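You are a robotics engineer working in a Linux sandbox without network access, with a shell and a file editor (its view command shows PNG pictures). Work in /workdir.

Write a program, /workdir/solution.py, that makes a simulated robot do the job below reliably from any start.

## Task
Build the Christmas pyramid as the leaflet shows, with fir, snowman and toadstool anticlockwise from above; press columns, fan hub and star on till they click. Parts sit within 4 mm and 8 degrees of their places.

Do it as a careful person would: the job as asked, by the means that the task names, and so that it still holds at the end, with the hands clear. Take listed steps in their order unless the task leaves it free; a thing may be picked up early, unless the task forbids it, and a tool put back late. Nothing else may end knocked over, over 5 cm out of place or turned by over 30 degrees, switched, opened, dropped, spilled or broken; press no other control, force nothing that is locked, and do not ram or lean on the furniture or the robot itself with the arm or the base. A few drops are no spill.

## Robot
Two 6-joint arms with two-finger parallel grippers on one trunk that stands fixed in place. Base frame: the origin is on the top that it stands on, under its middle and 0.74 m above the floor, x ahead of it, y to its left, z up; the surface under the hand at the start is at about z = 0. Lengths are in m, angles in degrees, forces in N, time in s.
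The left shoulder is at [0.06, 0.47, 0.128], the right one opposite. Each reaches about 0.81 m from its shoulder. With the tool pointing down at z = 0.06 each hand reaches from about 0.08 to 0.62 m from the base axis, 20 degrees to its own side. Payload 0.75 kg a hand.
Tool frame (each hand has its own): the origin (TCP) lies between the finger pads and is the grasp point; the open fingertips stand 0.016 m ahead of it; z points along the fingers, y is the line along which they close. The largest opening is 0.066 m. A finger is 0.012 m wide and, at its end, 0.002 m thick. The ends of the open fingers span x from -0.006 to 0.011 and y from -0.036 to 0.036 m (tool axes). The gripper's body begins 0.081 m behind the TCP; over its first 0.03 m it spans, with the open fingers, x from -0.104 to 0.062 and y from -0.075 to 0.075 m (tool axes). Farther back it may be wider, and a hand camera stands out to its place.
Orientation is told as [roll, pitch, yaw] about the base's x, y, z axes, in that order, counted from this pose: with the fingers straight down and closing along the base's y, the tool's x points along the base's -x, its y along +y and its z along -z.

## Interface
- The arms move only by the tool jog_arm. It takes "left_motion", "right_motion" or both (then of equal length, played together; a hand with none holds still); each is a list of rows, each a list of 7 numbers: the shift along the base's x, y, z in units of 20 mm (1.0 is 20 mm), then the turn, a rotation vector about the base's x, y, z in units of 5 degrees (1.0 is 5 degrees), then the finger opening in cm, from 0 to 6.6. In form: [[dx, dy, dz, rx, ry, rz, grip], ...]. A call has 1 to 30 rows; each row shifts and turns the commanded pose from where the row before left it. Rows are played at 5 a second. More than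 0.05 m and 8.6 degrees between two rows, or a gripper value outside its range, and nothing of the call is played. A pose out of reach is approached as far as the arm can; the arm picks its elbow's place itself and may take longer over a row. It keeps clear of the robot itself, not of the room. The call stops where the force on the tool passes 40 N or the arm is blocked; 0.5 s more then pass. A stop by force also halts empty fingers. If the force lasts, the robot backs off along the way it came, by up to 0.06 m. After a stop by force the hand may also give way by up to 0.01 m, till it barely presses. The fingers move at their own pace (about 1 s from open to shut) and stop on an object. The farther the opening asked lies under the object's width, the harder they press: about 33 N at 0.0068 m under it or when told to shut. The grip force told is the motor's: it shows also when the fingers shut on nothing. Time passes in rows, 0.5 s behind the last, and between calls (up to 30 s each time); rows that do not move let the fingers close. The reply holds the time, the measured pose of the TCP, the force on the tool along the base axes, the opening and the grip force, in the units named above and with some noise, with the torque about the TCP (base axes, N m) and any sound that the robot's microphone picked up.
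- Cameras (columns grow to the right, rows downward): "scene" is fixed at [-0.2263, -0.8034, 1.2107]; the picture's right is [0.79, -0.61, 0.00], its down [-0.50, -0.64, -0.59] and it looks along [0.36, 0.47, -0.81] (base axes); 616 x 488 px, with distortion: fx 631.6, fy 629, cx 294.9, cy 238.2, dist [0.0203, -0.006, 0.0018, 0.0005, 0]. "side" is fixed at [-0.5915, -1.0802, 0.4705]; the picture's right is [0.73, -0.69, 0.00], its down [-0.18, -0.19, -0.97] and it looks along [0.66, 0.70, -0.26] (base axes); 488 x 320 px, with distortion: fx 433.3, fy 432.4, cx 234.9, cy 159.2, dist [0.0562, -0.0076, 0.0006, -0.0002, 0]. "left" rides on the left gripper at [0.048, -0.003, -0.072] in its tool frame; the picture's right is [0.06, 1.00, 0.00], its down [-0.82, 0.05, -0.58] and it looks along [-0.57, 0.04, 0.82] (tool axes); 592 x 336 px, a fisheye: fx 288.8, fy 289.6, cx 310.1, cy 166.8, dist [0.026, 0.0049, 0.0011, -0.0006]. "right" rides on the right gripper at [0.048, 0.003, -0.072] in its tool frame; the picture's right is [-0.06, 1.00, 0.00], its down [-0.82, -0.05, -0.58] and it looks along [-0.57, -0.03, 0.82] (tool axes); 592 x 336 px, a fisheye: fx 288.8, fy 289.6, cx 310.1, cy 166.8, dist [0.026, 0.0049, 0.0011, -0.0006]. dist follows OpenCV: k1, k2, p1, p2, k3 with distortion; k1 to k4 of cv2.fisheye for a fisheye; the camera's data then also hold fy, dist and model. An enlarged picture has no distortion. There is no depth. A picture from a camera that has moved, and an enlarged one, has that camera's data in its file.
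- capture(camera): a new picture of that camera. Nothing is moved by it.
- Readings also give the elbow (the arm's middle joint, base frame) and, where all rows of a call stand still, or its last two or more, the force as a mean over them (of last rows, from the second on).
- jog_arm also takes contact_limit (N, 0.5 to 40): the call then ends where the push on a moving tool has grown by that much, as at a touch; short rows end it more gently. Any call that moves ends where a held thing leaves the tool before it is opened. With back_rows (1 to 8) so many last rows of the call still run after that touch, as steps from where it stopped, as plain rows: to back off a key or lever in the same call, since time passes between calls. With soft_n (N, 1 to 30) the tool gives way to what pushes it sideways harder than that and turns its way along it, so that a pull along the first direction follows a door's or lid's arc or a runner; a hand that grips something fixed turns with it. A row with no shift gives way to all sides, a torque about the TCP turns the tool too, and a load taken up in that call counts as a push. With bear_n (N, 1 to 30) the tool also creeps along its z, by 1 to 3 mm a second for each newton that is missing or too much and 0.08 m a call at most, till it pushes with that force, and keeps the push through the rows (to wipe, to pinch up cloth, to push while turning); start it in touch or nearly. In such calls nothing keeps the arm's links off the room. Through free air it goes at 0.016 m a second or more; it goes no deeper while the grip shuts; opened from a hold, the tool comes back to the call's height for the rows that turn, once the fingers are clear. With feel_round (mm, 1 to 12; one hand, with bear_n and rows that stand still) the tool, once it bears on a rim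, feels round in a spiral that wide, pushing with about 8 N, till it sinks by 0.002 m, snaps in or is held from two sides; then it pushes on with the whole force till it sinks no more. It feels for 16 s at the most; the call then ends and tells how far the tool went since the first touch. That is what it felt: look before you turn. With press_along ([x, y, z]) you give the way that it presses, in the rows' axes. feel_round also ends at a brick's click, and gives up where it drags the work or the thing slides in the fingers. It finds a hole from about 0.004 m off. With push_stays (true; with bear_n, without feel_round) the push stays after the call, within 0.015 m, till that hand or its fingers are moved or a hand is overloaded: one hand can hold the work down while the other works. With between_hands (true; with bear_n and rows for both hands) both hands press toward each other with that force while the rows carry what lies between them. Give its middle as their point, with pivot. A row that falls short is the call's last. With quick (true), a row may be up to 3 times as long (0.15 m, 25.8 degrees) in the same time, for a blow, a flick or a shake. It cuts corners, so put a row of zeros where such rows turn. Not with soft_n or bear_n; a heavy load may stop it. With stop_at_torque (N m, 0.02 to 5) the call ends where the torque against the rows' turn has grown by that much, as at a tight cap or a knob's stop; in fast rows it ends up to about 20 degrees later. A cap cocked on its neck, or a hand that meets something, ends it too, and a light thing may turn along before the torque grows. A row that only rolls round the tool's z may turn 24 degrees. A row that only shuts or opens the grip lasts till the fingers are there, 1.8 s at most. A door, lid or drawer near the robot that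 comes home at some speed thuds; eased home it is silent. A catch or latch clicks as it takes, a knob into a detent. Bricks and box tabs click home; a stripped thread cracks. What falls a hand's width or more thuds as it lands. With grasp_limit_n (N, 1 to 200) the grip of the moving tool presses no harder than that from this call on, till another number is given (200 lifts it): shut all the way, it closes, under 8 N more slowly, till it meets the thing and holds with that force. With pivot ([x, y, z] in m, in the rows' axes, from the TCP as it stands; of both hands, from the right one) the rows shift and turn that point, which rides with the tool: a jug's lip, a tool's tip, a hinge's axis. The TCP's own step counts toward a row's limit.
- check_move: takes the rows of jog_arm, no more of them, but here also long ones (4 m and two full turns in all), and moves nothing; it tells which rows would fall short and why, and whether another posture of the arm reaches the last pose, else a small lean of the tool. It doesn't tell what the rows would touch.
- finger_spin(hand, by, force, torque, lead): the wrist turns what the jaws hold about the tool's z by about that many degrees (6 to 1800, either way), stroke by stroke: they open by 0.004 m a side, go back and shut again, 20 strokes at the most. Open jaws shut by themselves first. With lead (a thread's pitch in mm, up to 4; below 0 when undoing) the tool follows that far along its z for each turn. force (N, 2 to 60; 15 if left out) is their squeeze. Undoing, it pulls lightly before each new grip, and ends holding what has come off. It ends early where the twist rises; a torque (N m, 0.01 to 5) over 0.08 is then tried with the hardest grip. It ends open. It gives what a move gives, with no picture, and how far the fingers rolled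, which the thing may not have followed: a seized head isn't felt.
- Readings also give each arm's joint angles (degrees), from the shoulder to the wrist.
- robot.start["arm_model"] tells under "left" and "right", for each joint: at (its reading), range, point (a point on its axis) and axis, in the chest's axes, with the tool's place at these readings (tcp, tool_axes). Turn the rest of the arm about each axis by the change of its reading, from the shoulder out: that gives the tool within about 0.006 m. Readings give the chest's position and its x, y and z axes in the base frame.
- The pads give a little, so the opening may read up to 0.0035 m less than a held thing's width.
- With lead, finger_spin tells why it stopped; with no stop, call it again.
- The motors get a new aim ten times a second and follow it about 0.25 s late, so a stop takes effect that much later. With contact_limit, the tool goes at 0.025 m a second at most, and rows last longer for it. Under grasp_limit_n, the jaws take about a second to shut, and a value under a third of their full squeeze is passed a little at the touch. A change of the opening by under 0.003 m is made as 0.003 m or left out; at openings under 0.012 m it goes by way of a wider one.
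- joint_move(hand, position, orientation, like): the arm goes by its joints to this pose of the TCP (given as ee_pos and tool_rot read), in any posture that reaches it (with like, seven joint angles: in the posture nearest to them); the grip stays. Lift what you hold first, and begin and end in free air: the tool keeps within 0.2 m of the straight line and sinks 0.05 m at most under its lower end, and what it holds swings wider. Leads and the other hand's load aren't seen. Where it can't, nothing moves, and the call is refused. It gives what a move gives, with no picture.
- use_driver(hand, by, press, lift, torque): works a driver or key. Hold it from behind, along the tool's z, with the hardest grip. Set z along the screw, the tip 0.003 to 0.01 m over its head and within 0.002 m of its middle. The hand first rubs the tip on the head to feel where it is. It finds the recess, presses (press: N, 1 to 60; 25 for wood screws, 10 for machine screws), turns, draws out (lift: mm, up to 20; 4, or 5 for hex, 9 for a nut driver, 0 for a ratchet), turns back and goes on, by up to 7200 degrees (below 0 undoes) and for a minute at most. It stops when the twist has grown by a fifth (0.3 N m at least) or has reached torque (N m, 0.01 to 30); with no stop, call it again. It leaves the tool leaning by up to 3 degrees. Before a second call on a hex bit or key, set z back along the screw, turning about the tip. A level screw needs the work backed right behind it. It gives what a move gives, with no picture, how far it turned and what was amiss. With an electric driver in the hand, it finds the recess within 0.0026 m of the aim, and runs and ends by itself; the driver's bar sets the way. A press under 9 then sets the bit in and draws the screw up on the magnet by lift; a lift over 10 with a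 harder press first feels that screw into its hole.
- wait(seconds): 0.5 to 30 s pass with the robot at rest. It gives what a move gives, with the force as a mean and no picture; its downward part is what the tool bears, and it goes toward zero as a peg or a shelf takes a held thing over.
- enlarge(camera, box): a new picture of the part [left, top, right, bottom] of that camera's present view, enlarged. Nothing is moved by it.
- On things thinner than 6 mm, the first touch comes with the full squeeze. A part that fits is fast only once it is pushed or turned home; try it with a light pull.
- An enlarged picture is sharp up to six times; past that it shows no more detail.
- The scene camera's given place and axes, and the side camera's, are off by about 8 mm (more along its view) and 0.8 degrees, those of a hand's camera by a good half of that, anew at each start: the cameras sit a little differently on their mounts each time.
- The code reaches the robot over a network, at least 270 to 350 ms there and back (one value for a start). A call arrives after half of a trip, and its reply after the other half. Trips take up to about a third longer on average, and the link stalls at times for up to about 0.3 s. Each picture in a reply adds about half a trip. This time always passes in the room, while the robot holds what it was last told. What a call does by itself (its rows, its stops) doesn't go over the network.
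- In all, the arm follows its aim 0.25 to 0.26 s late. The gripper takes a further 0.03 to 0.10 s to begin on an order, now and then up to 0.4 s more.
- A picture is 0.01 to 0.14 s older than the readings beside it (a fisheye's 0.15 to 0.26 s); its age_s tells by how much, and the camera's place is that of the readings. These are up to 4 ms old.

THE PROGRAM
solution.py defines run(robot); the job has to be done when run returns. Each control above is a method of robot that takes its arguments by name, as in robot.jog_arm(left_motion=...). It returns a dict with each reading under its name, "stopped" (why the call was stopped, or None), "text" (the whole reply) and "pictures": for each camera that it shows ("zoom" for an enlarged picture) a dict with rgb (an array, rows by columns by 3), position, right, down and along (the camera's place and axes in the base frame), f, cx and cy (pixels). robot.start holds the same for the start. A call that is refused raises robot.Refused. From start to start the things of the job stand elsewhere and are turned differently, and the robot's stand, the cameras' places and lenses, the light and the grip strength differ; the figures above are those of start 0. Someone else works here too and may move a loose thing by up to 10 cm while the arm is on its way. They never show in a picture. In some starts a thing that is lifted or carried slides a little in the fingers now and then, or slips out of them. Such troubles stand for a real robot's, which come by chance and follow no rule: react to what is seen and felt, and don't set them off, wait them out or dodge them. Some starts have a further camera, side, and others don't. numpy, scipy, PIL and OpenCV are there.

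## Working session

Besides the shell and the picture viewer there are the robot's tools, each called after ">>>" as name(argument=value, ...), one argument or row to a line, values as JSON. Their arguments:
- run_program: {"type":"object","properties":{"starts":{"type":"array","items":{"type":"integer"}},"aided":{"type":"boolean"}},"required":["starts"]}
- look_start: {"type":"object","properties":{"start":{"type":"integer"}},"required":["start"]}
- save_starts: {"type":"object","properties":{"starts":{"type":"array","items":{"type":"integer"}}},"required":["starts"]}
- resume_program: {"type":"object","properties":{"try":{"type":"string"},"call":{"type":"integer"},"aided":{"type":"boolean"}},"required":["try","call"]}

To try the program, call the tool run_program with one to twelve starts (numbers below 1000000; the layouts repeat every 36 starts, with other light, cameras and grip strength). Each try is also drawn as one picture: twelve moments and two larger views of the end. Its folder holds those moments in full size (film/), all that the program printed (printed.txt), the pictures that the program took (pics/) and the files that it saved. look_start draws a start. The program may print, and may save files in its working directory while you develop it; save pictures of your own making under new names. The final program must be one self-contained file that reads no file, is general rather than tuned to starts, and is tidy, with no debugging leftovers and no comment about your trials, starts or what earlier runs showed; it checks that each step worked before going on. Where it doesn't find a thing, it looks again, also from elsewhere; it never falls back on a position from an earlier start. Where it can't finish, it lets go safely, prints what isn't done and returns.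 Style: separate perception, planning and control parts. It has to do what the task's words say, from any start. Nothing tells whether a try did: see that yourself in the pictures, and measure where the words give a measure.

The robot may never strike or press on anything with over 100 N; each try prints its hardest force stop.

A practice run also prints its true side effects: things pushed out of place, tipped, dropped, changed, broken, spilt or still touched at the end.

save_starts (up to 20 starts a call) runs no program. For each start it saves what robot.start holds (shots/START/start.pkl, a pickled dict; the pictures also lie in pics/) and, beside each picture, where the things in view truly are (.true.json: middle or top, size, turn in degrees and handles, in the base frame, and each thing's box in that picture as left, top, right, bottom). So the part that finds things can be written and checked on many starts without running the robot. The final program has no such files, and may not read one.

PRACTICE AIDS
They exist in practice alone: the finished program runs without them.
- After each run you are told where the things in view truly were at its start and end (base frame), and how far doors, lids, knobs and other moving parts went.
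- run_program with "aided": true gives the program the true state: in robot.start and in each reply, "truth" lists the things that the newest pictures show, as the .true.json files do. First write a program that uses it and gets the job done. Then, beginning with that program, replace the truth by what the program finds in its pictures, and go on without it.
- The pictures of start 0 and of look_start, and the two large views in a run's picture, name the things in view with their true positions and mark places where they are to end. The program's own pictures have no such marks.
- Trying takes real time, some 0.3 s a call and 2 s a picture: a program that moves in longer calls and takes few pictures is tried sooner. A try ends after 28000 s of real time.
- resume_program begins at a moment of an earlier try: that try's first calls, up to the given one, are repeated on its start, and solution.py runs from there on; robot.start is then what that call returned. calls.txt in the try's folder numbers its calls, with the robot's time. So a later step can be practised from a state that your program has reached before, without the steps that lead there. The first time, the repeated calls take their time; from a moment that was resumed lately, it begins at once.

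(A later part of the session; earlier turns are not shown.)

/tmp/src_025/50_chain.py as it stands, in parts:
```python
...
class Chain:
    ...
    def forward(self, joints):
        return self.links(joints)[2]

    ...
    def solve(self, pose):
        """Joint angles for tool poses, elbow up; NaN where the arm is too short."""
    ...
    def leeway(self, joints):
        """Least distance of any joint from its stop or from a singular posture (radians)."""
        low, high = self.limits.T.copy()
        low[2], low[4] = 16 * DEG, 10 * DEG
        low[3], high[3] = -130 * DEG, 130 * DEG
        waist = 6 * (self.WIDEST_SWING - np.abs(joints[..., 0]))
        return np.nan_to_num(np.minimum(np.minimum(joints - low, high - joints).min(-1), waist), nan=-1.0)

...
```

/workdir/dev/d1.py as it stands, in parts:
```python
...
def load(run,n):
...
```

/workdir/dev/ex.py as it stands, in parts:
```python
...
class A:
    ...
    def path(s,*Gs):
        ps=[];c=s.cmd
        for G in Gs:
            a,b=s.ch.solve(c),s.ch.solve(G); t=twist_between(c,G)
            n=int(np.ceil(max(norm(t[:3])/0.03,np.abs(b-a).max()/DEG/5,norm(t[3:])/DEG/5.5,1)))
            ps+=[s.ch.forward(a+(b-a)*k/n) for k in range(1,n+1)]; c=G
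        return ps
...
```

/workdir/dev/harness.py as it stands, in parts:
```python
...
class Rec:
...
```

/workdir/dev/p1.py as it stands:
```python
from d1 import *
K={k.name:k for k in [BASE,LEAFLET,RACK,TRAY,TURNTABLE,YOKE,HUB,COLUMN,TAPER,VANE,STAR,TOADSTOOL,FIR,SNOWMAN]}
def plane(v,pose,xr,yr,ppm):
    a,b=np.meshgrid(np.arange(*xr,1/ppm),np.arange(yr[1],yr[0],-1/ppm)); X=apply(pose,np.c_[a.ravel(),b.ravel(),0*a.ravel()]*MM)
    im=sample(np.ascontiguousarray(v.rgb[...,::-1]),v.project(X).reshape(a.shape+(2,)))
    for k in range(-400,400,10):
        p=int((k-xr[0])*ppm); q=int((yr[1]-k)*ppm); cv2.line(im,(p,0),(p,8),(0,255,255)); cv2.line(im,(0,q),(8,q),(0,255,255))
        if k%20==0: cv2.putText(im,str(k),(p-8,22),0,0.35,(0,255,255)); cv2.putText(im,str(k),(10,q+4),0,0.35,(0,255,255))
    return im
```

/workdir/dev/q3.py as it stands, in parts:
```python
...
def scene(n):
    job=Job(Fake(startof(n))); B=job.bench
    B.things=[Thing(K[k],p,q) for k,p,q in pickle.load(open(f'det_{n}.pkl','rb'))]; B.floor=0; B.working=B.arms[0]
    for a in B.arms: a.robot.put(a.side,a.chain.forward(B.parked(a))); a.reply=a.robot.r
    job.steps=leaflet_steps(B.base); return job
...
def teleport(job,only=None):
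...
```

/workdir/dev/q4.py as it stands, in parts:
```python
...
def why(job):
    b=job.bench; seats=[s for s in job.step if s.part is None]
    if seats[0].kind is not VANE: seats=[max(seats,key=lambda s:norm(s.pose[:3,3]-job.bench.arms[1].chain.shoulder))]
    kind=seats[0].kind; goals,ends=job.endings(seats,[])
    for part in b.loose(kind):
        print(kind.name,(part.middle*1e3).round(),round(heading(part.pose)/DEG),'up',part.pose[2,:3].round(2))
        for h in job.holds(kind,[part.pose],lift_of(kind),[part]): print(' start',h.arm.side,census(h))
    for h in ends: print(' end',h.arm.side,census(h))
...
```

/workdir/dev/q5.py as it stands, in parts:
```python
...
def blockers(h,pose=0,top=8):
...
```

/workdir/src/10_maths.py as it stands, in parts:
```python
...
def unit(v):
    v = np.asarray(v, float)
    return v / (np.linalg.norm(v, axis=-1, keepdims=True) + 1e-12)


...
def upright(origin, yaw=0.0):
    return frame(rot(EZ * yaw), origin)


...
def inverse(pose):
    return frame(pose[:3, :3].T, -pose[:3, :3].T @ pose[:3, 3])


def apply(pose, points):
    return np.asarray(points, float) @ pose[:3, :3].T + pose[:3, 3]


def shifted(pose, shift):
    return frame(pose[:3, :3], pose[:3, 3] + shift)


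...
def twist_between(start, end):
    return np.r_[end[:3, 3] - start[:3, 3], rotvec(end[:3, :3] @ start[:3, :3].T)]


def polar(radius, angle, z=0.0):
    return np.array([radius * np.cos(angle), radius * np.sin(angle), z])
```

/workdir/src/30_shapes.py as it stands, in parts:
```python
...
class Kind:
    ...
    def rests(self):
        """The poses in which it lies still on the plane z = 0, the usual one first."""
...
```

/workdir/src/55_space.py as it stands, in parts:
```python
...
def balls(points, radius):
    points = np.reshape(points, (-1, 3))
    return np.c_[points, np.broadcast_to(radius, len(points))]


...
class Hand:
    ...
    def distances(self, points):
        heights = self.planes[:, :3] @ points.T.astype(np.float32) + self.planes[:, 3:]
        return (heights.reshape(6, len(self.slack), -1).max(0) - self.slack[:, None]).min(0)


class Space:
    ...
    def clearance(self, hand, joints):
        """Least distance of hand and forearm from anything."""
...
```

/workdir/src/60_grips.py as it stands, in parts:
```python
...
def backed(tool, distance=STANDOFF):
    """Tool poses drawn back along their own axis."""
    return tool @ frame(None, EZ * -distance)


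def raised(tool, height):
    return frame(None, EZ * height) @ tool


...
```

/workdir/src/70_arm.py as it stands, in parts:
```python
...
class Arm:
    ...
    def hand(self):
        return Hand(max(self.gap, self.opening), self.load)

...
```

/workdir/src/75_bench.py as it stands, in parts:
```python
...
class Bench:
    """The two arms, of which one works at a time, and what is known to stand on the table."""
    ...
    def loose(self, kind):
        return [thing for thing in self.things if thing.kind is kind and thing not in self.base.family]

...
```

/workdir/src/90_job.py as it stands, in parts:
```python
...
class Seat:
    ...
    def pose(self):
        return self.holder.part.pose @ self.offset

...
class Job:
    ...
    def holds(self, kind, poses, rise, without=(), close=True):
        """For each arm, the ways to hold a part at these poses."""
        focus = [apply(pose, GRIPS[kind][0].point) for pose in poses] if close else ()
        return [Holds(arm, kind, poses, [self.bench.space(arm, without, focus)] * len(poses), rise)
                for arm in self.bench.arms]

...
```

```bash
cd /workdir && cat src/30_shapes.py dev/harness.py dev/q3.py dev/q4.py dev/q5.py dev/q6.py
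```

```text
def surface_points(meshes, spacing):
    """Points on the skin of a body, about that far apart."""
    found = []
    for mesh in meshes:
        corners = mesh.verts[mesh.faces]
        longest = np.linalg.norm(corners - np.roll(corners, 1, 1), axis=2).max(1)
        steps = np.ceil(longest / spacing).astype(int)
        for count in np.unique(steps):
            shares = [(i, j, count - i - j) for i in range(count + 1) for j in range(count + 1 - i)]
            found.append((np.array(shares) / count @ corners[steps == count]).reshape(-1, 3))
    points = np.vstack(found)
    points = points[np.argsort(-np.linalg.norm(points - points.mean(0), axis=1))]
    cells = np.floor(points / spacing + 0.5).astype(int) @ [1, 1000, 1000000]
    return points[np.unique(cells, return_index=True)[1]]


class Kind:
    """A sort of thing: its shape, its symmetry about z (0 for round) and its telling paint."""

    def __init__(self, name, meshes, folds, paint, usual_down=-EZ):
        self.name, self.meshes, self.folds, self.paint = name, meshes, folds, paint
        self.verts = np.vstack([mesh.verts for mesh in meshes])
        low, high = self.verts.min(0), self.verts.max(0)
        self.box = np.vstack([oblong(low[0], high[0], low[1], high[1], z) for z in (low[2], high[2])])
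        self.middle = (low + high) / 2
        self.radius = np.linalg.norm(self.verts - self.middle, axis=1).max()
        self.usual_down = unit(usual_down)

    @cached_property
    def fine(self):
        return surface_points(self.meshes, max(2 * MM, self.radius / 30))

    @cached_property
    def coarse(self):
        return surface_points(self.meshes, max(8 * MM, self.radius / 14))

    @cached_property
    def rests(self):
        """The poses in which it lies still on the plane z = 0, the usual one first."""
        corners = np.vstack([mesh.verts[mesh.faces] for mesh in self.meshes])
        centre = np.average(corners.sum(1) / 4, 0, np.linalg.det(corners))
        hull = ConvexHull(self.verts - centre)
        downs = []
        for plane in hull.equations[np.argsort(hull.equations[:, :3] @ -self.usual_down)]:
            down = plane[:3]
            tipped = unit(down + [turn_between(EZ, down) @ polar(0.14, k * 30 * DEG) for k in range(12)])
            apart = [min(angle_between(rot(EZ * turn) @ down, other) for turn in self.turns) for other in downs]
            if (hull.points @ tipped.T).max(0).min() > -plane[3] - 0.05 * MM and min(apart, default=9) > 25 * DEG:
                downs.append(down)
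        return [frame(turn_between(down, -EZ), EZ * (self.verts @ down).max()) for down in downs]

    @property
    def turns(self):
        """The turns about its z that leave it as it was."""
        return np.linspace(0, 2 * np.pi, self.folds or 24, endpoint=False)


def thirds(radius, z=0.0, first=0.0):
    return [polar(radius, first + k * 120 * DEG, z) for k in range(3)]


def peg(radius, bottom, top, paint, at=(0, 0, 0)):
    return lathe([(0, bottom), (radius, bottom), (radius, top - 1), (radius - 0.9, top), (0, top)], paint, at, 14)


def ring(inner, outer, height, paint, at=(0, 0, 0)):
    return lathe([(inner, 0), (outer, 0), (outer, height), (inner, height)], paint, at, closed=True)


def base_meshes():
    top = 24.3
    cup = [(0, top), (16.9, top), (16.9, 27.2), (10.1, 27.2), (10.1, 40), (7.04, 40), (7.04, 24.5), (0, 24.5)]
    return ([lathe([(0, 0), (100, 0), (105, 7), (105, 14.7), (100.26, top), (0, top)], BROWN, sides=60),
             lathe([(0, top), (12.9, top), (12.9, 28.1), (0, 28.1)], GOLD), peg(2.5, 28.1, 45, STEEL)]
            + [peg(3.9, top, 36.8, WOOD, at) for at in thirds(68.5)]
            + [lathe(cup, [GOLD] * 5 + [HOLLOW] * 2, at) for at in thirds(83.41, first=60 * DEG)])


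def turntable_meshes():
    spindle = [(0, 7.2), (8.87, 7.2), (8.87, 23.3), (6.47, 28.6), (6.47, 92.9), (3.87, 97.3),
               (3, 97.3), (3, 133.5), (1.7, 135), (0, 135)]
    return ([lathe([(0, 0), (51.66, 0), (51.66, 6.5), (51.17, 7.2), (0, 7.2)], [RED] * 3 + [WHITE], sides=48),
             lathe(spindle, [WOOD] * 6 + [STEEL] * 3, sides=18)]
            + [peg(2.9, 7.2, 17.3, WOOD, at) for at in thirds(34)])


def yoke_meshes():
    return ([ring(3.83, 14.27, 10.7, GREEN)] + [ring(4.45, 11.58, 10.7, GREEN, at) for at in thirds(68.6)]
            + [block(10, 60.6, -6.6, 6.6, 0.3, 10.3, GREEN, upright((0, 0, 0), k * 120 * DEG)) for k in range(3)])


def hub_meshes():
    sockets = [upright((0, 0, 0), k * 60 * DEG) for k in range(6)]
    return ([lathe([(0, 0), (28.65, 0), (28.65, 19.86), (27.71, 21), (0, 21)], RED, sides=36), peg(3.5, 21, 30.8, WOOD)]
            + [block(12.91, 25.68, -5.2, 5.2, 20, 21.02, HOLLOW, socket) for socket in sockets])


def vane_meshes():
    half = [(25.9, 9.95), (71, 22.05), (76.7, 21.2), (81, 18.2), (87.7, 7.7)]
    blade = half + [(89.3, 0)] + [(x, -y) for x, y in half[::-1]]
    return [block(-5, 31.5, -4.9, 4.9, 0, 12, WOOD), block(-5, 5, -4, 4, -16, 0, WOOD),
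            loft([[(x, y, z) for x, y in blade] for z in (-1.25, 1.25)], WOOD, frame(rot(EX * 30 * DEG), (0, 0, 6)))]


def star_meshes():
    collar = [(0, 12), (3.73, 12), (3.73, 1), (4.73, 0), (8.95, 0), (8.95, 13.15), (5.1, 17.7), (3.5, 29), (0, 29)]
    angles, radii = np.arange(10) * 36 * DEG, np.tile([18.88, 8.78], 5)
    rims = [np.c_[radii * np.sin(angles), np.full(10, y), 33.73 + radii * np.cos(angles)] for y in (-2.28, 2.28)]
    return [lathe(collar, [HOLLOW] * 2 + [GOLD] * 6), Mesh([(0, -5, 33.73)] + rims + [(0, 5, 33.73)], GOLD)]


def rack_meshes():
    return [block(-79, 79, -54, 54, 0, 18.5, PALE)]


def tray_meshes():
    return [block(-32, 32, -99.5, 99.5, 0, 30, PALE)] + [
        block(x - 5.7, x + 5.7, y - 4.6, y + 4.6, 29.8, 30.02, HOLLOW) for x in (-19.5, 19.5) for y in (-69.7, 0, 69.7)]


def leaflet_meshes():
    outline = [(0, 0), (142, 266), (146, 264), (200, 0)]
    return [loft([[(x, y, z) for x, z in outline] for y in (-210, 210)], WHITE)]


BASE = Kind("base", base_meshes(), 3, BROWN)
TURNTABLE = Kind("turntable", turntable_meshes(), 3, WHITE)
FIR = Kind("fir", [lathe([(0, 0), (8.83, 0), (8.83, 12.85), (13.87, 12.85), (6.27, 26.76), (10.88, 26.76),
                          (4.38, 39.65), (7.88, 39.65), (1, 54.5), (0, 54.5)], [HOLLOW] * 2 + [GREEN] * 7)], 0, GREEN)
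SNOWMAN = Kind("snowman", [lathe([(0, 0), (10.2, 0), (13.44, 11.06), (11.63, 19.5), (8.92, 24.84), (8.9, 26.77),
                                  (9.36, 31.66), (7.2, 39.25), (10.86, 39.25), (10.86, 40.7), (6.9, 40.7),
                                  (6.9, 51.64), (0, 51.64)], [WHITE] * 4 + [RED] + [WHITE] * 2 + [BLACK] * 5)], 0, WHITE)
TOADSTOOL = Kind("toadstool", [lathe([(0, 0), (9, 0), (9, 24.8), (13.91, 24.8), (14, 28.4), (10.52, 36.8), (3.3, 41),
                                      (0, 41)], [WHITE] * 2 + [RED] * 5)], 0, RED)
COLUMN = Kind("column", [lathe([(0, 0), (10.87, 0), (10.87, 15.9), (6.9, 20.25), (9.23, 24.86), (6.9, 29.76),
                                (9.04, 47.6), (6.94, 78), (9.19, 82.76), (6.94, 87.73), (9.9, 91.87), (9.9, 104.8),
                                (3.9, 104.8), (3.9, 115.9), (2.2, 118), (0, 118)],
                               [WOOD] * 3 + [RED] * 2 + [WOOD] * 2 + [RED] * 2 + [WOOD] * 6, sides=20)], 0, WOOD)
TAPER = Kind("taper", [lathe([(0, 0), (6.87, 0), (6.87, 59.5), (1.95, 67.4), (0, 67.4)], RED, sides=20)], 0, RED)
YOKE = Kind("yoke", yoke_meshes(), 3, GREEN)
HUB = Kind("hub", hub_meshes(), 6, RED)
VANE = Kind("vane", vane_meshes(), 1, WOOD, usual_down=(0.2, 0.6, -0.77))
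STAR = Kind("star", star_meshes(), 2, GOLD, usual_down=(0, -1, 0.15))
RACK = Kind("rack", rack_meshes(), 2, PALE)
TRAY = Kind("tray", tray_meshes(), 2, PALE)
LEAFLET = Kind("leaflet", leaflet_meshes(), 1, WHITE)

SLOTS = {COLUMN: [upright(np.array([x, y, 18.5]) * MM) for x in (-55, 0, 55) for y in (-28, 28)],
         TAPER: [upright(np.array([x, y, 6.0]) * MM) for x in (-55, 0, 55) for y in (-28, 28)],
         VANE: [upright(np.array([side * 19.5, y, 30.5]) * MM, (1 - side) * 90 * DEG)
                for y in (-69.7, 0, 69.7) for side in (-1, 1)]}

HOLDERS = {COLUMN: RACK, TAPER: RACK, VANE: TRAY}
KIT = {RACK: 1, TRAY: 1, TURNTABLE: 1, YOKE: 1, HUB: 1, COLUMN: 3, TAPER: 3, VANE: 6, STAR: 1, TOADSTOOL: 1, FIR: 1,
       SNOWMAN: 1}

WIDEST = 0.066

# The gripper as six-sided pieces in the tool's frame; a finger's y counts from its inner tip.
FINGER_RINGS = [oblong(-1.2, 9, 0, 1.9, 16.3), oblong(-17, 18.6, 4, 20.5, -30), oblong(-28, 28, 5, 26, -50),
                oblong(-24, 24, 5, 26, -75)]
FINGER = [np.vstack(pair) * MM for pair in zip(FINGER_RINGS, FINGER_RINGS[1:])]
PALM = [np.vstack([oblong(x0, x1, -y, y, z0), oblong(x0, x1, -y, y, z1)]) * MM for x0, x1, y, z0, z1 in
        [(-23, 23, 78, -104, -71), (37, 67, 14, -97, -67), (-108, 40, 28, -144, -90), (-38, 38, 38, -230, -100)]]
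FINGER_MESHES = {side: [loft([ring * [1, side, 1] for ring in FINGER_RINGS], BLACK)] for side in (1, -1)}


def finger_bodies(tool, gap):
    """Both fingers as bodies that can hide things from a camera."""
    return [(meshes, tool @ frame(None, EY * side * gap / 2)) for side, meshes in FINGER_MESHES.items()]


class Thing:
    """A thing at the pose where it was last seen, and the parts that have been fitted to it."""

    def __init__(self, kind, pose, quality=1.0):
        self.kind, self.pose, self.quality, self.fitted = kind, pose, quality, []

    def move_to(self, pose):
        for part in self.fitted:
            part.move_to(pose @ inverse(self.pose) @ part.pose)
        self.pose = pose

    @property
    def family(self):
        return [self] + [member for part in self.fitted for member in part.family]

    @property
    def assembly(self):
        """The meshes of the thing and of all that is fitted to it, in its own frame."""
        return [mesh.moved(inverse(self.pose) @ member.pose) for member in self.family for mesh in member.kind.meshes]

    @property
    def body(self):
        return self.kind.meshes, self.pose

    @property
    def middle(self):
        return apply(self.pose, self.kind.middle)


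"""dev harness: records calls, guards wall clock"""
from eng import *
import eng
T0=time.time()
import signal,threading
def guard(limit):
    def boom(*a): raise KeyboardInterrupt('wall clock')
    signal.signal(signal.SIGALRM,boom); signal.alarm(int(limit))
    t=threading.Timer(limit+45,lambda: os._exit(3)); t.daemon=True; t.start()
class Rec:
    def __init__(s,robot,limit=3000):
        s.rb=robot; s.start=robot.start; s.Refused=robot.Refused; s.log=[]; s.limit=limit; s.n=0; guard(limit)
    def __getattr__(s,name):
        f=getattr(s.rb,name)
        def call(**k):
            if time.time()-T0>s.limit: raise KeyboardInterrupt('wall clock')
            r=f(**k); s.n+=1
            s.log.append((name,k,{a:b for a,b in r.items() if a not in('pictures','truth')})); s.last=r
            return r
        return call
def packview(v,**k):
    return dict(png=cv2.imencode('.png',v.rgb)[1],f=float(v.lens.focal[0]),fy=float(v.lens.focal[1]),cx=float(v.lens.centre[0]),cy=float(v.lens.centre[1]),pose=v.pose,side=v.side,gap=v.gap,read_joints=v.read_joints,tool=v.tool,**k)
def unpackview(d,tint=(0,0,0)):
    v=View(dict(d,rgb=cv2.imdecode(d['png'],1)),d['pose'],tint); v.side=d['side']; v.gap=d['gap']; v.read_joints=d['read_joints']; v.tool=d['tool']; v.riders=finger_bodies(v.tool,v.gap); v.name=d.get('name'); return v
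class Fake:
    """kinematic stand-in for offline planning"""
    class Refused(Exception): pass
    def __init__(s,start):
        s.start=start; s.r={k:v for k,v in start.items() if k!='pictures'}; s.rows=0; s.calls=0
    def put(s,h,G):
        s.r=dict(s.r); s.r[h+'_ee_pos'],s.r[h+'_tool_rot']=tool_values(G)
    def joint_move(s,hand,position,orientation,like=None): s.put(hand,tool_pose(position,orientation)); return s.r
    def jog_arm(s,**k):
        s.calls+=1
        for h in('left','right'):
            if h+'_motion' in k:
                G=tool_pose(s.r[h+'_ee_pos'],s.r[h+'_tool_rot'])
                for r in k[h+'_motion']: G=tool_pose(*tool_values(nudged(G,np.r_[np.array(r[:3])*.02,np.array(r[3:6])*5*DEG]))); s.rows+=1
                s.put(h,G); s.r[h+'_finger_gap']=r[6]/100
        return s.r
def startof(n): return pickle.load(open(f'/workdir/shots/{n}/start.pkl','rb'))
def truthof(n):
    t={}
    for f in glob.glob(f'/workdir/shots/{n}/pics/*.true.json'):
        for x in json.load(open(f))['things']: t[(x['name'],tuple(x['centre']))]=x
    return list(t.values())
import io,traceback
class DEV: level=1; job=None; n=0; rb=None; base_calls=0; pics=True; stop=None; cps=0
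def _trace(text,level=0,view=None,kind=None,pose=None,scenery=()):
    t=max(a.reply.get('time_s',0) for a in DEV.job.bench.arms) if DEV.job else 0
    tag=''
    if view is not None and DEV.pics:
        DEV.n+=1; tag=f' [{DEV.n}]'; pickle.dump((packview(view),kind.name,pose,text),open(f'v{DEV.n:03d}.pkl','wb'))
    line=f"{t:5.0f} {text}{tag}"; open('trace.txt','a').write(line+'\n')
    if level<=DEV.level: print(line,flush=True)
def _desc(l):
    q=l.arm.chain.solve(l.place); t=np.arccos(-l.grip.pose[2,2])/DEG
    return f"{l.arm.side[0]} tilt{t:.0f}{'^' if l.place[2,0]>0 else 'v'} pt{(l.grip.point*1e3).round().tolist()} c{l.cost:.1f} e{q[2]/DEG:.0f}"
def _sounds(arm): return [l for l in arm.reply['text'].split('\n') if 'ound' in l or 'click' in l or 'hear' in l] or ''
def _objs():
    o={('k',v.name):v for v in vars(eng).values() if isinstance(v,Kind)}
    for k,gs in GRIPS.items(): o.update({('g',k.name,i):g for i,g in enumerate(gs)})
    return o
def dumpjob(job,f):
    ids={id(v):k for k,v in _objs().items()}; ids[id(job.bench.arms[0].robot)]=('robot',)
    class P(pickle.Pickler):
        def persistent_id(s,o): return ids.get(id(o))
    for a in job.bench.arms: a.reply={k:v for k,v in a.reply.items() if k not in('pictures','truth')}
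    P(open(f,'wb')).dump(job)
def loadjob(f,robot):
    o=_objs(); o[('robot',)]=robot
    class U(pickle.Unpickler):
        def persistent_load(s,p): return o[tuple(p)]
    return U(open(f,'rb')).load()
def _checkpoint(job,troubled=False):
    if job.steps is None: return
    n=DEV.base_calls+DEV.rb.n; job.troubled=troubled; dumpjob(job,f'cp{n}.pkl'); _trace(f'checkpoint {n} real {time.time()-T0:.0f} cpu {time.process_time():.0f}',0)
    DEV.cps+=1
    if DEV.stop and DEV.cps>DEV.stop: raise KeyboardInterrupt('enough')
eng.trace=_trace; eng.desc=_desc; eng.sounds=_sounds; eng.checkpoint=_checkpoint; eng.TW=TW=np.r_[[MM]*3,[DEG]*3]
def devrun(robot,limit,resume=None,stop=None,level=1,patch=None,setbacks=6):
    """resume: glob of checkpoint files; the one whose arms stand as robot.start says is used"""
    np.set_printoptions(precision=1,suppress=True,linewidth=170)
    rb=Rec(robot,limit); DEV.rb=rb; DEV.stop=stop; DEV.level=level
    try:
        if resume:
            best=None
            for f in glob.glob('/workdir/runs/'+resume):
                j=loadjob(f,rb); d=sum(norm(np.subtract(a.reading('ee_pos'),robot.start[a.side+'_ee_pos'])) for a in j.bench.arms) if 'left_ee_pos' in robot.start else 0
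                if best is None or d<best[0]: best=(d,f,j)
            job=best[2]; DEV.base_calls=int(best[1].split('/cp')[1][:-4]); print('resumed',best[:2])
        else: job=Job(rb)
        DEV.job=job
        job.MOST_SETBACKS=setbacks
        if patch: patch(job)
        if getattr(job,'troubled',False): job.recover()
        job.run()
    except KeyboardInterrupt as e: print('stopped:',e)
    except Exception: print(traceback.format_exc(limit=-4)); print(rb.log[-1][2]['text'][:900] if rb.log else '')
    finally: pickle.dump(rb.log,open('log.pkl','wb')); print('calls',rb.n,'real',round(time.time()-T0),'cpu',round(time.process_time()))
def _keep(views):
    DEV.stock=getattr(DEV,'stock',0)+1; pickle.dump([packview(v) for v in views],open(f'stock{DEV.stock}.pkl','wb'))
eng.keepviews=_keep
"""offline: plan the whole job with teleports"""
from harness import *
from q2 import plan_view
K={v.name:v for v in vars(eng).values() if isinstance(v,Kind)}
OUT=[]
eng.trace=lambda text,*a,**k: None
def scene(n):
    job=Job(Fake(startof(n))); B=job.bench
    B.things=[Thing(K[k],p,q) for k,p,q in pickle.load(open(f'det_{n}.pkl','rb'))]; B.floor=0; B.working=B.arms[0]
    for a in B.arms: a.robot.put(a.side,a.chain.forward(B.parked(a))); a.reply=a.robot.r
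    job.steps=leaflet_steps(B.base); return job
def short(l): return eng.desc(l).replace(' tilt','').split(' pt')[0]+('R' if l.grip.rough else '')+f"c{l.cost:.0f}"
def teleport(job,only=None):
    out=[]
    for _ in range(60):
        if not job.step: break
        seats=[s for s in job.step if s.part is None]; kind=seats[0].kind
        if kind is not VANE: seats=[max(seats,key=lambda s:norm(s.pose[:3,3]-job.bench.arms[1].chain.shoulder))]
        kind=seats[0].kind
        if only and kind not in only:
            p=job.bench.loose(kind)[0]; p.pose=seats[0].pose; job.fill(seats[0],p); continue
        t=time.time()
        try: part,leg,goal=job.plan(seats)
        except Setback as e: out.append(f'FAIL {kind.name}'); plan_view(job); dumpjob(job,'/tmp/fail.pkl'); break
        dt=time.time()-t; dt=f'({dt:.0f}s)' if dt>3 else ''
        if goal.turn: r=job.bench.rotor; r.move_to(r.pose@upright((0,0,0),goal.turn)); out.append(f'turn{goal.turn/DEG:.0f}{dt}'); continue
        part.pose=spun_to_suit(goal.pose,kind,leg.place@inverse(inverse(part.pose)@leg.pick))
        out.append(f"{kind.name[:2]}{'' if goal.seat else '*'}:{short(leg)}{dt}")
        if goal.seat: job.fill(goal.seat,part)
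    return out
if __name__=='__main__':
    print({k.name:(len(g),sum(x.rough for x in g)) for k,g in GRIPS.items()}, sorted({(round(g.width*1e3,1),g.point[0]) for g in GRIPS[VANE]}))
    for n in map(int,sys.argv[1:]): print(n,' '.join(teleport(scene(n))),flush=True)
from q3 import *
def census(h,top=10):
    n0=int(np.isfinite(h.least).sum()); good=[]
    for p,g in zip(*np.nonzero(np.isfinite(h.least))):
        for _ in range(30):
            if np.isinf(h.least[p,g]) or h.settled(p,g): break
        if np.isfinite(h.least[p,g]):
            G=h.grips[g]; good.append((round(float(h.least[p,g]),1),int(p),f"{'R' if G.rough else ''}w{G.width*1e3:.0f}t{np.arccos(-G.pose[2,2])/DEG*np.sign(G.pose[2,0]):.0f}"))
    seen=set(); u=[]
    for x in sorted(good):
        if x[2] not in seen: seen.add(x[2]); u.append(x)
    return n0,len(good),u[:top]
def why(job):
    b=job.bench; seats=[s for s in job.step if s.part is None]
    if seats[0].kind is not VANE: seats=[max(seats,key=lambda s:norm(s.pose[:3,3]-job.bench.arms[1].chain.shoulder))]
    kind=seats[0].kind; goals,ends=job.endings(seats,[])
    for part in b.loose(kind):
        print(kind.name,(part.middle*1e3).round(),round(heading(part.pose)/DEG),'up',part.pose[2,:3].round(2))
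        for h in job.holds(kind,[part.pose],lift_of(kind),[part]): print(' start',h.arm.side,census(h))
    for h in ends: print(' end',h.arm.side,census(h))
if __name__=='__main__':
  for a in sys.argv[1:]:
    n,only=a.split(':'); job=scene(int(n)); print(a,teleport(job,[K[k] for k in only.split(',')])[-3:])
    if job.step: why(job); plan_view(job,out=f'/tmp/p{n}.png')
from q4 import *
def blockers(h,pose=0,top=8):
    c=h.costs[pose].copy(); out=[]
    for i in np.argsort(c,None)[:top]:
        g,t=np.unravel_index(i,c.shape)
        if np.isinf(c[g,t]): break
        G=h.grips[g]; tool=h.tools[pose,g,t]; sp=h.spaces[pose]; r=[]
        for o in (tool,backed(tool),raised(tool,h.rise)):
            q=h.arm.chain.solve(o); B=sp.balls; d=G.hand.distances(apply(inverse(o),B[:,:3]))-B[:,3]; k=d.argmin()
            r.append(f"{sp.clearance(G.hand,q)*1e3:.0f}@{(B[k]*1e3).round().astype(int).tolist()}")
        print('  ',f"c{c[g,t]:.1f} w{G.width*1e3:.0f} t{np.arccos(-G.pose[2,2])/DEG*np.sign(G.pose[2,0]):.0f} z{tool[:3,2].round(2)} x{tool[:3,0].round(1)} q{(h.arm.chain.solve(tool)/DEG).round()}",*r)
if __name__=='__main__':
    np.set_printoptions(precision=2)
    job=scene(1); teleport(job,[FIR]); p=job.bench.loose(FIR)[0]; blockers(job.holds(FIR,[p.pose],.03,[p])[1]); print(job.bench.arms[1].chain.limits/DEG, job.bench.arms[1].chain.hand)
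    job=scene(3); teleport(job,[STAR]); why(job); p=job.bench.loose(STAR)[0]
    seats=job.step; goals,ends=job.endings(seats,[]); print(census(ends[0],40)[2])
    poses=stopping_poses(p,job.bench.things,job.bench.stand); st=job.holds(STAR,poses,LIFT,[p],close=False)
    up=np.array([q[2,2]>.9 for q in poses]); print(len(poses),STAR.rests[0].round(3))
    for g,G in enumerate(st[0].grips):
        print(f"w{G.width*1e3:.0f}{'xy'[int(abs(G.pose[1,1]))]}t{np.arccos(-G.pose[2,2])/DEG*np.sign(G.pose[2,0]):.0f}:{st[0].least[~up,g].min():.1f}/{st[0].least[up,g].min():.1f}",end=' ')
from q5 import *
np.set_printoptions(precision=2)
job=scene(1); teleport(job,[FIR]); p=job.bench.loose(FIR)[0]; h=job.holds(FIR,[p.pose],.03,[p])[1]
for g,G in enumerate(h.grips):
    best=None
    for t in range(24):
        tool=h.tools[0,g,t]; q=h.arm.chain.solve(tool); sp=h.spaces[0]
        if np.isnan(q).any(): continue
        r=[sp.clearance(G.hand,h.arm.chain.solve(o)) for o in (tool,backed(tool),raised(tool,.03))]
        B=sp.balls; d=G.hand.distances(apply(inverse(tool),B[:,:3]))-B[:,3]; k=d.argmin()
        if best is None or min(r)>best[0]: best=(min(r),f"t{np.arccos(-G.pose[2,2])/DEG*np.sign(G.pose[2,0]):.0f} c{h.costs[0,g,t]:.1f} {np.round(np.array(r)*1e3)} q{(q/DEG).round()} {(B[k]*1e3).round()} {d[k]*1e3:.0f}")
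    print(best[1])
print([(round(g.width*1e3),round(np.arccos(-g.pose[2,2])/DEG*np.sign(g.pose[2,0]))) for g in GRIPS[VANE] if .036<g.width<.037])
for n in (3,2,0):
  for yaw in range(0,360,90):
    job=scene(n); st=job.bench.loose(STAR)[0]; c=st.middle*[1,1,0]; st.pose=upright(c,yaw*DEG)@shifted(STAR.rests[0],-apply(STAR.rests[0],STAR.middle)*[1,1,0])
    print(n,yaw,teleport(job,[STAR]))
for n in (0,2): job=scene(n); print(teleport(job,[VANE]))
```

```bash
cd /workdir/dev && cat > q7.py <<'E'
from q5 import *
np.set_printoptions(precision=2,suppress=True)
def lay(job,yaw):
    st=job.bench.loose(STAR)[0]; c=st.middle*[1,1,0]; st.pose=upright(c,yaw*DEG)@shifted(STAR.rests[0],-apply(STAR.rests[0],STAR.middle)*[1,1,0]); return st
job=scene(3); st=lay(job,90); print(teleport(job,[STAR])); why(job)
print(STAR.rests[0], len(STAR.rests))
for h in job.holds(STAR,[st.pose],.03,[st]): blockers(h)
print([(round(g.width*1e3), 'xy'[int(abs(g.pose[1,1]))], round(np.arccos(-g.pose[2,2])/DEG*np.sign(g.pose[2,0]+1e-9))) for g in GRIPS[STAR]])
E
timeout 500 python3 q7.py; ls ../shots/1/pics; ls ../tools
```

```text
['FAIL star']
star [245. 183.   7.] 82 up [ 0.12  0.98 -0.17]
 start left (16, 0, [])
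 start right (0, 0, [])
 end left (320, 105, [(0.6, 7, 'w10t-30'), (0.6, 8, 'w10t-20'), (0.7, 8, 'w10t-40'), (1.0, 8, 'w10t-50'), (1.2, 1, 'w22t-50'), (1.2, 7, 'w10t20'), (1.3, 3, 'w22t50'), (1.4, 7, 'w10t30'), (1.4, 7, 'w10t40'), (1.4, 9, 'w10t50')])
 end right (275, 84, [(0.6, 3, 'w10t-30'), (0.7, 4, 'w10t-40'), (0.9, 4, 'w10t-50'), (1.1, 9, 'w22t-50'), (1.3, 9, 'w22t50'), (1.4, 3, 'w10t30'), (1.4, 3, 'w10t40'), (1.4, 3, 'w10t50'), (2.0, 3, 'w10t20'), (2.0, 4, 'w10t-20')])
[[ 0.98 -0.14 -0.12  0.  ]
 [-0.14 -0.15 -0.98  0.  ]
 [ 0.12  0.98 -0.17  0.01]
 [ 0.    0.    0.    1.  ]] 4
   c0.7 w18 t-70 z[-0.47  0.17 -0.86] x[-0.9  0.1  0.5] q[-50.  26. 102. -15.  80. -37.] -1@[299, 111, 173, 2] -13@[311, 86, 140, 2] 2@[299, 111, 173, 2]
   c0.7 w18 t60 z[-0.62  0.18 -0.76] x[ 0.8 -0.  -0.6] q[-47.  30.  98. -19.  88. 145.] -7@[382, 104, 181, 2] -16@[391, 112, 182, 2] -6@[387, 111, 184, 2]
   c0.7 w18 t70 z[-0.47  0.17 -0.86] x[ 0.9 -0.1 -0.5] q[-50.  24. 103. -15.  80. 142.] -1@[299, 111, 173, 2] -12@[307, 85, 140, 2] 2@[299, 111, 173, 2]
   c0.8 w22 t-60 z[-0.62  0.18 -0.76] x[-0.8  0.   0.6] q[-46.  33.  93. -18.  90. -34.] -15@[396, 112, 177, 2] -16@[396, 112, 177, 2] -13@[396, 112, 177, 2]
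   c0.8 w18 t-80 z[-0.32  0.16 -0.94] x[-0.9  0.1  0.3] q[-53.  20. 107. -10.  72. -42.] -1@[299, 111, 173, 2] -2@[402, 110, 173, 2] 2@[299, 111, 173, 2]
   c0.8 w18 t80 z[-0.32  0.16 -0.94] x[ 0.9 -0.1 -0.3] q[-54.  19. 108. -10.  71. 138.] -1@[299, 111, 173, 2] -1@[299, 111, 173, 2] 2@[299, 111, 173, 2]
   c0.9 w22 t60 z[-0.62  0.18 -0.76] x[ 0.8 -0.  -0.6] q[-46.  32.  94. -19.  90. 146.] -15@[396, 112, 177, 2] -16@[396, 112, 177, 2] -12@[391, 112, 182, 2]
   c0.9 w22 t-70 z[-0.47  0.17 -0.86] x[-0.9  0.1  0.5] q[-48.  27.  99. -14.  82. -37.] -10@[378, 107, 187, 2] -14@[311, 86, 140, 2] -4@[307, 83, 123, 2]
[(18, 'x', -90), (18, 'x', -80), (18, 'x', -70), (18, 'x', 60), (18, 'x', 70), (18, 'x', 80), (18, 'x', 90), (18, 'y', -90), (18, 'y', -80), (18, 'y', -70), (18, 'y', -60), (18, 'y', -50), (18, 'y', -40), (18, 'y', -30), (18, 'y', -20), (18, 'y', -10), (18, 'y', 0), (18, 'y', 10), (18, 'y', 20), (18, 'y', 30), (18, 'y', 40), (18, 'y', 50), (18, 'y', 60), (18, 'y', 70), (18, 'y', 80), (18, 'y', 90), (22, 'x', -90), (22, 'x', -80), (22, 'x', -70), (22, 'x', -60), (22, 'x', -50), (22, 'x', 50), (22, 'x', 60), (22, 'x', 70), (22, 'x', 80), (22, 'x', 90), (10, 'y', -90), (10, 'y', -80), (10, 'y', -70), (10, 'y', -60), (10, 'y', -50), (10, 'y', -40), (10, 'y', -30), (10, 'y', -20), (10, 'y', -10), (10, 'y', 0), (10, 'y', 10), (10, 'y', 20), (10, 'y', 30), (10, 'y', 40), (10, 'y', 50), (10, 'y', 60), (10, 'y', 70), (10, 'y', 80), (10, 'y', 90)]
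000_left.json
000_left.png
000_left.true.json
000_right.json
000_right.png
000_right.true.json
000_scene.json
000_scene.png
000_scene.true.json
000_side.json
000_side.png
000_side.true.json
mont.py
```

View /workdir/start0/pics/000_scene.png

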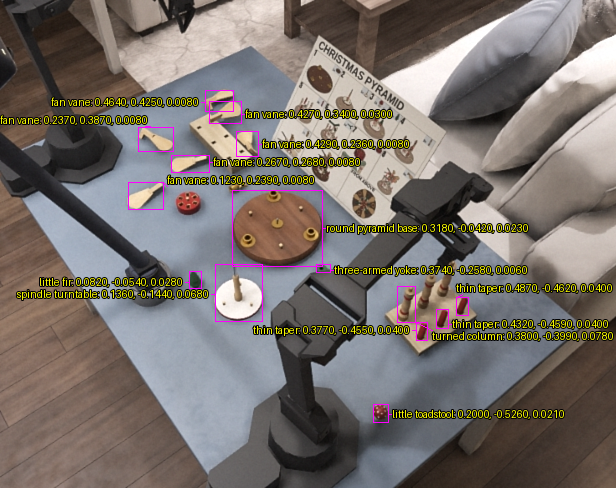

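```bash
cd /workdir/dev && cat k3.py k4.py k5.py; timeout 100 python3 k5.py | tail -30; python3 - <<'E'
import json,glob
for n in range(20):
    t={}
    for f in glob.glob(f'/workdir/shots/{n}/pics/*.true.json'):
        for x in json.load(open(f))['things']: t[(x['name'],tuple(x['centre']))]=x
    import math
    out=[]
    for (name,c),x in t.items():
        d=min(math.hypot(c[0]-.06,c[1]-s*.47) for s in (1,-1))
        if d<.2 : out.append(f"{name.split()[-1]}:{d*1e3:.0f}")
    print(n,out)
E
```

```text
from p1 import *
import re
out=pickle.load(open('/workdir/runs/021_start0/probe.pkl','rb')); B=Bench(Fake(startof(0))); c=B.arms[1].chain
H=[];Fr=[];other={}
for s,e,g,t in out:
    m=re.search(r"fall short: row 5 \(row 5: the arm would meet the robot's body; short by ([\d.]+) m and ([\d.]+)",t)
    if m and float(m[2])<1: H.append((c.solve(shifted(e,EX*float(m[1]))),g))
    elif t.startswith('every'): Fr.append((c.solve(e),g))
    else: k=re.sub(r'[\d.]+','#',t)[:110]; other[k]=other.get(k,0)+1
print(len(H),len(Fr),other)
pickle.dump((H,Fr),open('probe_hits.pkl','wb'))
import matplotlib; matplotlib.use('Agg'); import matplotlib.pyplot as P
f,ax=P.subplots(2,3,figsize=(15,9)); 
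for q,g in H:
    _,p,T=c.links(q); X=np.vstack([apply(T,Hand(g/100).corners)]); fa=p[3]-EX*.03
    i=X[:,0].argmin(); x=X[i]; col='bgcmrkky'[min(i//8//2 if i<48 else i//8-3,7)]
    if fa[0]<x[0]: x=fa; col='y'
    ax[0,0].plot(x[1],x[0],col+'.'); ax[0,1].plot(x[2],x[0],col+'.'); ax[0,2].scatter(x[1],x[2],c=[x[0]],vmin=-.02,vmax=.12,cmap='jet')
    ax[1,0].plot(p[3][1],p[3][0],'k.'); ax[1,1].plot(p[3][2],p[3][0],'k.')
for q,g in Fr:
    _,p,T=c.links(q); X=apply(T,Hand(g/100).corners); x=X[X[:,0].argmin()]; ax[1,2].scatter(x[1],x[2],c=[x[0]],vmin=-.08,vmax=.12,cmap='jet')
P.tight_layout(); P.savefig('/tmp/a.png',dpi=75)
from p1 import *
H,Fr=pickle.load(open('probe_hits.pkl','rb')); B=Bench(Fake(startof(0))); c=B.arms[1].chain
def ext(q,g):
    _,p,T=c.links(q); X=apply(T,Hand(g/100).corners); i=X[:,0].argmin(); return np.r_[X[i],i//8,p[3],apply(T,EZ*-.12),T[:3,3]]*1e3
A=np.array([ext(*h) for h in H if not np.isnan(h[0]).any()]); F=np.array([ext(*h) for h in Fr])
sheet([scatter(A[:,1],A[:,0],A[:,3],(-500,200),(-100,150)),scatter(A[:,2],A[:,0],A[:,3],(0,500),(-100,150)),scatter(A[:,5],A[:,4],A[:,6],(-500,200),(-50,300)),scatter(A[:,8],A[:,7],A[:,9],(-500,200),(-50,200)),scatter(A[:,9],A[:,7],A[:,8],(0,500),(-50,200)),scatter(A[:,11],A[:,10],A[:,12],(-500,200),(-50,200))],labels=['corner y-x','corner z-x','wrist y-x','palm y-x','palm z-x','tcp'])
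from p1 import *
H,Fr=pickle.load(open('probe_hits.pkl','rb')); B=Bench(Fake(startof(0))); c=B.arms[1].chain
H=[h for h in H if not np.isnan(h[0]).any()]
w=np.array([h[0][0]/DEG for h in H]); print(np.percentile(w[w>74],[0,2,10,50,90,100]),max(h[0][0]/DEG for h in Fr))
def feats(q,g):
    _,p,T=c.links(q); h=Hand(g/100); loc=lambda b:(b[:,:3]-T[:3,3])@T[:3,:3]
    foot=c.shoulder*[1,1,0]; b=B.stand; own=np.linalg.norm(b[:,:2]-foot[:2],axis=1)<.12; mast=np.abs(b[:,1])<.1
    d=h.distances(loc(b))-b[:,3]; ua=beads(p[1],p[2],.052); X=apply(T,h.corners); i=np.linalg.norm(X[:,:2]-foot[:2],axis=1).argmin()
    return np.r_[d[own].min(),d[mast].min(),(h.distances(loc(ua))-.052).min(),norm(X[i,:2]-foot[:2]),X[i,2],i//8/1e3]*1e3
R=np.array([feats(*h) for h in H if h[0][0]/DEG<75]); print(len(R)); np.set_printoptions(precision=0)
print(R[R[:,1]<60][:,:3].T)
R=R[R[:,1]>=60]; print(np.percentile(np.minimum(R[:,0],R[:,2]),[0,10,50,75,90,97,100])); print(R[np.minimum(R[:,0],R[:,2])>5].T)
R=np.array([feats(*h) for h in H if h[0][0]/DEG>75]); print(np.sort(R[:,1])[:8],np.sort(R[:,0])[:8])
print([startof(n)['arm_model']['right']['point'][0] for n in (0,1,5)])
[74.56  75.985 76.384 76.756 77.072 77.788] 77.3625012025832
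82
[[ 98. 251. 170. 207. 222.]
 [ -7.  -6.  12.   1. -18.]
 [ 99. 111. 120. 147. 114.]]
[-69. -56. -30. -12.  -2.  18.  34.]
[[ 34.  17.  18.  17.  19.   9.]
 [170. 215. 188. 160. 219.  93.]
 [ 69.  45.  25.  37.  31.  35.]
 [ 21.  11. 133. 116. 123. 116.]
 [304. 306. 154.  84.  57.  49.]
 [  6.   9.   6.   1.   0.   0.]]
[-23. -16. -15. -15. -11.  -9.  -6.  -4.] [-53. -52. -51. -45. -42. -41. -40. -36.]
[[0.06, -0.47, -0.048], [0.06, -0.47, -0.048], [0.06, -0.47, -0.048]]
0 ['toadstool:151', 'vane:195']
1 ['fir:139', 'vane:164']
2 ['fir:150']
3 []
4 ['turntable:161', 'vane:166']
5 ['snowman:162', 'toadstool:198', 'vane:168']
6 ['snowman:128']
7 ['toadstool:181', 'vane:179']
8 []
9 []
10 ['vane:162']
11 ['toadstool:148', 'vane:196']
12 ['snowman:152']
13 ['snowman:191', 'vane:186']
14 ['fir:172']
15 ['taper:170', 'vane:171', 'column:191']
16 ['toadstool:173', 'vane:188', 'vane:189']
17 ['snowman:130', 'vane:162']
18 ['vane:187']
19 ['snowman:185', 'toadstool:170']
```

```bash
cd /workdir/dev && cat > q8.py <<'E'
from q5 import *
np.set_printoptions(precision=2,suppress=True,linewidth=200)
job=scene(1); teleport(job,[FIR]); p=job.bench.loose(FIR)[0]; h=job.holds(FIR,[p.pose],.03,[p])[1]
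print(h.arm.chain.limits/DEG, h.arm.chain.hand, p.pose[:3,3])
for g,G in enumerate(h.grips):
    best=None
    for t in range(24):
        tool=h.tools[0,g,t]; q=h.arm.chain.solve(tool); sp=h.spaces[0]
        if np.isnan(q).any(): continue
        r=[sp.clearance(G.hand,h.arm.chain.solve(o)) for o in (tool,backed(tool),raised(tool,.03))]
        B=sp.balls; d=G.hand.distances(apply(inverse(tool),B[:,:3]))-B[:,3]; k=d.argmin()
        if best is None or min(r)>best[0]: best=(min(r),f"t{np.arccos(-G.pose[2,2])/DEG*np.sign(G.pose[2,0]):.0f} c{h.costs[0,g,t]:.1f} {np.round(np.array(r)*1e3)} q{(q/DEG).round()} x{tool[:3,0]} {(B[k]*1e3).round()} {d[k]*1e3:.0f}")
    print(best[1])
E
timeout 300 python3 q8.py; cat p1.py; ls /workdir/runs/021_start0; python3 - <<'E'
import pickle
o=pickle.load(open('/workdir/runs/021_start0/probe.pkl','rb'))
import re,collections
c=collections.Counter(re.sub(r'[\d.]+','#',t)[:400] for s,e,g,t in o)
for k,v in c.most_common(8): print(v,k)
E
```

```text
[[-175.  175.]
 [-104.   70.]
 [   2.  178.]
 [-175.  175.]
 [-105.  126.]
 [-175.  175.]] 0.19974230898835632 [ 0.19 -0.47 -0.  ]
t-90 cinf [-40. -40. -35.] q[ -61.   37.  142.   35.   91. -179.] x[-0. -0. -1.] [  60. -470.  116.   95.] -35
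t-80 cinf [-26. -16. -11.] q[ -50.   29.  139.   30.   90. -174.] x[ 0.03 -0.17 -0.98] [  60. -470.  116.   95.] -16
t-70 cinf [-11.  10.  -4.] q[ -30.   24.  132.   19.   92. -172.] x[ 0.22 -0.26 -0.94] [ 160. -470.    0.   12.] 8
t-60 cinf [ 6. 28. 14.] q[ -11.   19.  130.    8.   90. -175.] x[ 0.47 -0.18 -0.87] [ 159. -483.    0.   12.] 18
t-50 cinf [ 7. 37.  7.] q[  -2.   12.  133.    2.   85. -178.] x[ 0.64 -0.06 -0.77] [  60. -470.  116.   95.] 7
t-40 cinf [ 0. 21.  1.] q[  -2.    4.  138.    2.   78. -178.] x[ 0.76 -0.07 -0.64] [  60. -470.  116.   95.] 17
t-30 cinf [-11.  12.  -9.] q[  -2.   -5.  143.    2.   72. -177.] x[ 0.86 -0.08 -0.5 ] [  60. -470.  116.   95.] -11
t-20 c0.1 [-31. -32. -32.] q[ 18. -17. 151. -13.  63. 152.] x[ 0.54  0.77 -0.34] [  60. -470.  116.   95.] -31
t-10 c0.1 [-38. -32. -36.] q[ 11. -25. 155.  -8.  58. 141.] x[ 0.57  0.8  -0.17] [  60. -470.  116.   95.] -38
t0 c0.2 [-28. -28. -28.] q[  1. -30. 158.  -0.  53.   6.] x[-1.    0.09  0.  ] [  60. -470.  116.   95.] -28
t10 c0.4 [-15. -15. -20.] q[ -0. -21. 152.   1.  58.   5.] x[-0.98  0.09  0.17] [  60. -470.  116.   95.] -15
t20 c0.7 [ -6.  -2. -16.] q[ -1. -12. 147.   2.  65.   3.] x[-0.94  0.09  0.34] [  60. -470.  116.   95.] -6
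t30 c0.9 [-2. 41. -8.] q[ -2.  -3. 142.   2.  71.   3.] x[-0.86  0.08  0.5 ] [  60. -470.  116.   95.] -2
t40 c0.8 [-2. 30.  1.] q[ -2.   5. 137.   2.  78.   2.] x[-0.76  0.07  0.64] [  60. -470.  116.   95.] -2
t50 cinf [ 0. 39.  5.] q[-19.  12. 135.  13.  82.   9.] x[-0.52  0.37  0.77] [  60. -470.  116.   95.] 1
t60 cinf [-25.   5. -17.] q[-38.  16. 139.  24.  82.  11.] x[-0.21  0.46  0.87] [  60. -470.  116.   95.] -17
t70 cinf [-49. -28. -43.] q[-59.  21. 147.  35.  80.   7.] x[0.03 0.34 0.94] [  60. -470.  116.   95.] -40
t80 cinf [-70. -60. -69.] q[-85.  30. 157.  42.  75.  -5.] x[0.1  0.14 0.98] [  60. -470.  116.   95.] -44
t90 cinf [-89. -89. -59.] q[-101.   45.  159.   42.   71.  -16.] x[0. 0. 1.] [  60. -470.  116.   95.] -50
from d1 import *
K={k.name:k for k in [BASE,LEAFLET,RACK,TRAY,TURNTABLE,YOKE,HUB,COLUMN,TAPER,VANE,STAR,TOADSTOOL,FIR,SNOWMAN]}
def plane(v,pose,xr,yr,ppm):
    a,b=np.meshgrid(np.arange(*xr,1/ppm),np.arange(yr[1],yr[0],-1/ppm)); X=apply(pose,np.c_[a.ravel(),b.ravel(),0*a.ravel()]*MM)
    im=sample(np.ascontiguousarray(v.rgb[...,::-1]),v.project(X).reshape(a.shape+(2,)))
    for k in range(-400,400,10):
        p=int((k-xr[0])*ppm); q=int((yr[1]-k)*ppm); cv2.line(im,(p,0),(p,8),(0,255,255)); cv2.line(im,(0,q),(8,q),(0,255,255))
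        if k%20==0: cv2.putText(im,str(k),(p-8,22),0,0.35,(0,255,255)); cv2.putText(im,str(k),(10,q+4),0,0.35,(0,255,255))
    return im
calls.txt
film
film.png
pics
printed.txt
probe.pkl
solution.py
394 right hand would fall short: row # (row #: the arm would meet the robot's body; short by # m and # degrees; no clear posture reaches the last pose from here)
41 every row is in reach
37 right hand would fall short: row # (row #: the arm would meet the robot's body; short by # m and # degrees; no clear posture reaches the last pose from here; it does with the tool turned by [-#, #, #] degrees about the base axes)
27 right hand would fall short: row # (row #: the arm would meet the robot's body; short by # m and # degrees; no clear posture reaches the last pose from here; it does with the tool turned by [#, #, #] degrees about the base axes)
23 right hand would fall short: row # (row #: the arm would meet the robot's body; short by # m and # degrees; no clear posture reaches the last pose from here; it does with the tool turned by [#, #, -#] degrees about the base axes)
12 right hand would fall short: row # (row #: the arm would meet the robot's body; short by # m and # degrees; no clear posture reaches the last pose from here; it does with the tool turned by [-#, #, -#] degrees about the base axes)
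7 right hand would fall short: row #, # (row #: the arm would meet the robot's body; short by # m and # degrees; no clear posture reaches the last pose from here)
2 right hand would fall short: row # (row #: the arm would meet the robot's body; short by # m and # degrees; no clear posture reaches the last pose from here; it does with the tool turned by [#, -#, -#] degrees about the base axes)
```

```bash
cd /workdir && cat > solution.py <<'E'
import sys; sys.path.insert(0,'/workdir/dev')
from harness import *
def run(robot):
    rb=Rec(robot,900); B=Bench(rb); a=B.arms[1]; c=a.chain; rng=np.random.default_rng(0); out=[]
    foot=c.shoulder*[1,1,0]
    real=np.vstack([balls([foot+polar(0.1,k*7.5*DEG) for k in range(48)],0.012),balls([foot+polar(0.05,k*20*DEG,z) for k in range(18) for z in (0.03,0.058)],0.022),balls(c.shoulder-EZ*0.012,0.05)])
    q0=c.solve(a.read_pose); G=[g for k in (FIR,SNOWMAN,VANE) for g in GRIPS[k] if k is not VANE]
    for _ in range(40000):
        if len(out)>=520: break
        g=G[rng.integers(len(G))]; T=upright(foot+polar(rng.uniform(.122,.16),rng.uniform(-50,65)*DEG),rng.uniform(0,6.283))@g.pose
        q=c.solve(T)
        if not c.leeway(q)>3*DEG or abs(q[3])>60*DEG: continue
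        X=apply(T,g.hand.corners)
        if X[:,2].min()<0: continue
        loc=lambda b:(b[:,:3]-T[:3,3])@T[:3,:3]
        if (g.hand.distances(loc(real))-real[:,3]).min()<0: continue
        big=balls(c.shoulder-EZ*0.012,0.095)
        if (g.hand.distances(loc(big))-.095).min()>.012: continue
        away=unit((T[:3,3]-foot)*[1,1,0]); S=shifted(T,away*.09+EZ*.0); S2=shifted(S,EZ*.12+away*.03); q2=c.solve(S2)
        if not c.leeway(q2)>0: continue
        way=[c.forward(x) for x in np.linspace(q0,q2,6)]+[S,T]
        rows=[np.r_[twist_between(u,v)/([.02]*3+[5*DEG]*3),g.wide*100].tolist() for u,v in zip(way,way[1:])]
        try: t=rb.check_move(right_motion=rows)['text']
        except rb.Refused as e: t='refused '+str(e)
        out.append((S,T,g.wide,t))
    pickle.dump(out,open('probe.pkl','wb')); print(len(out),sum('every' in o[3] for o in out))
E
```

```text
(no output)
```

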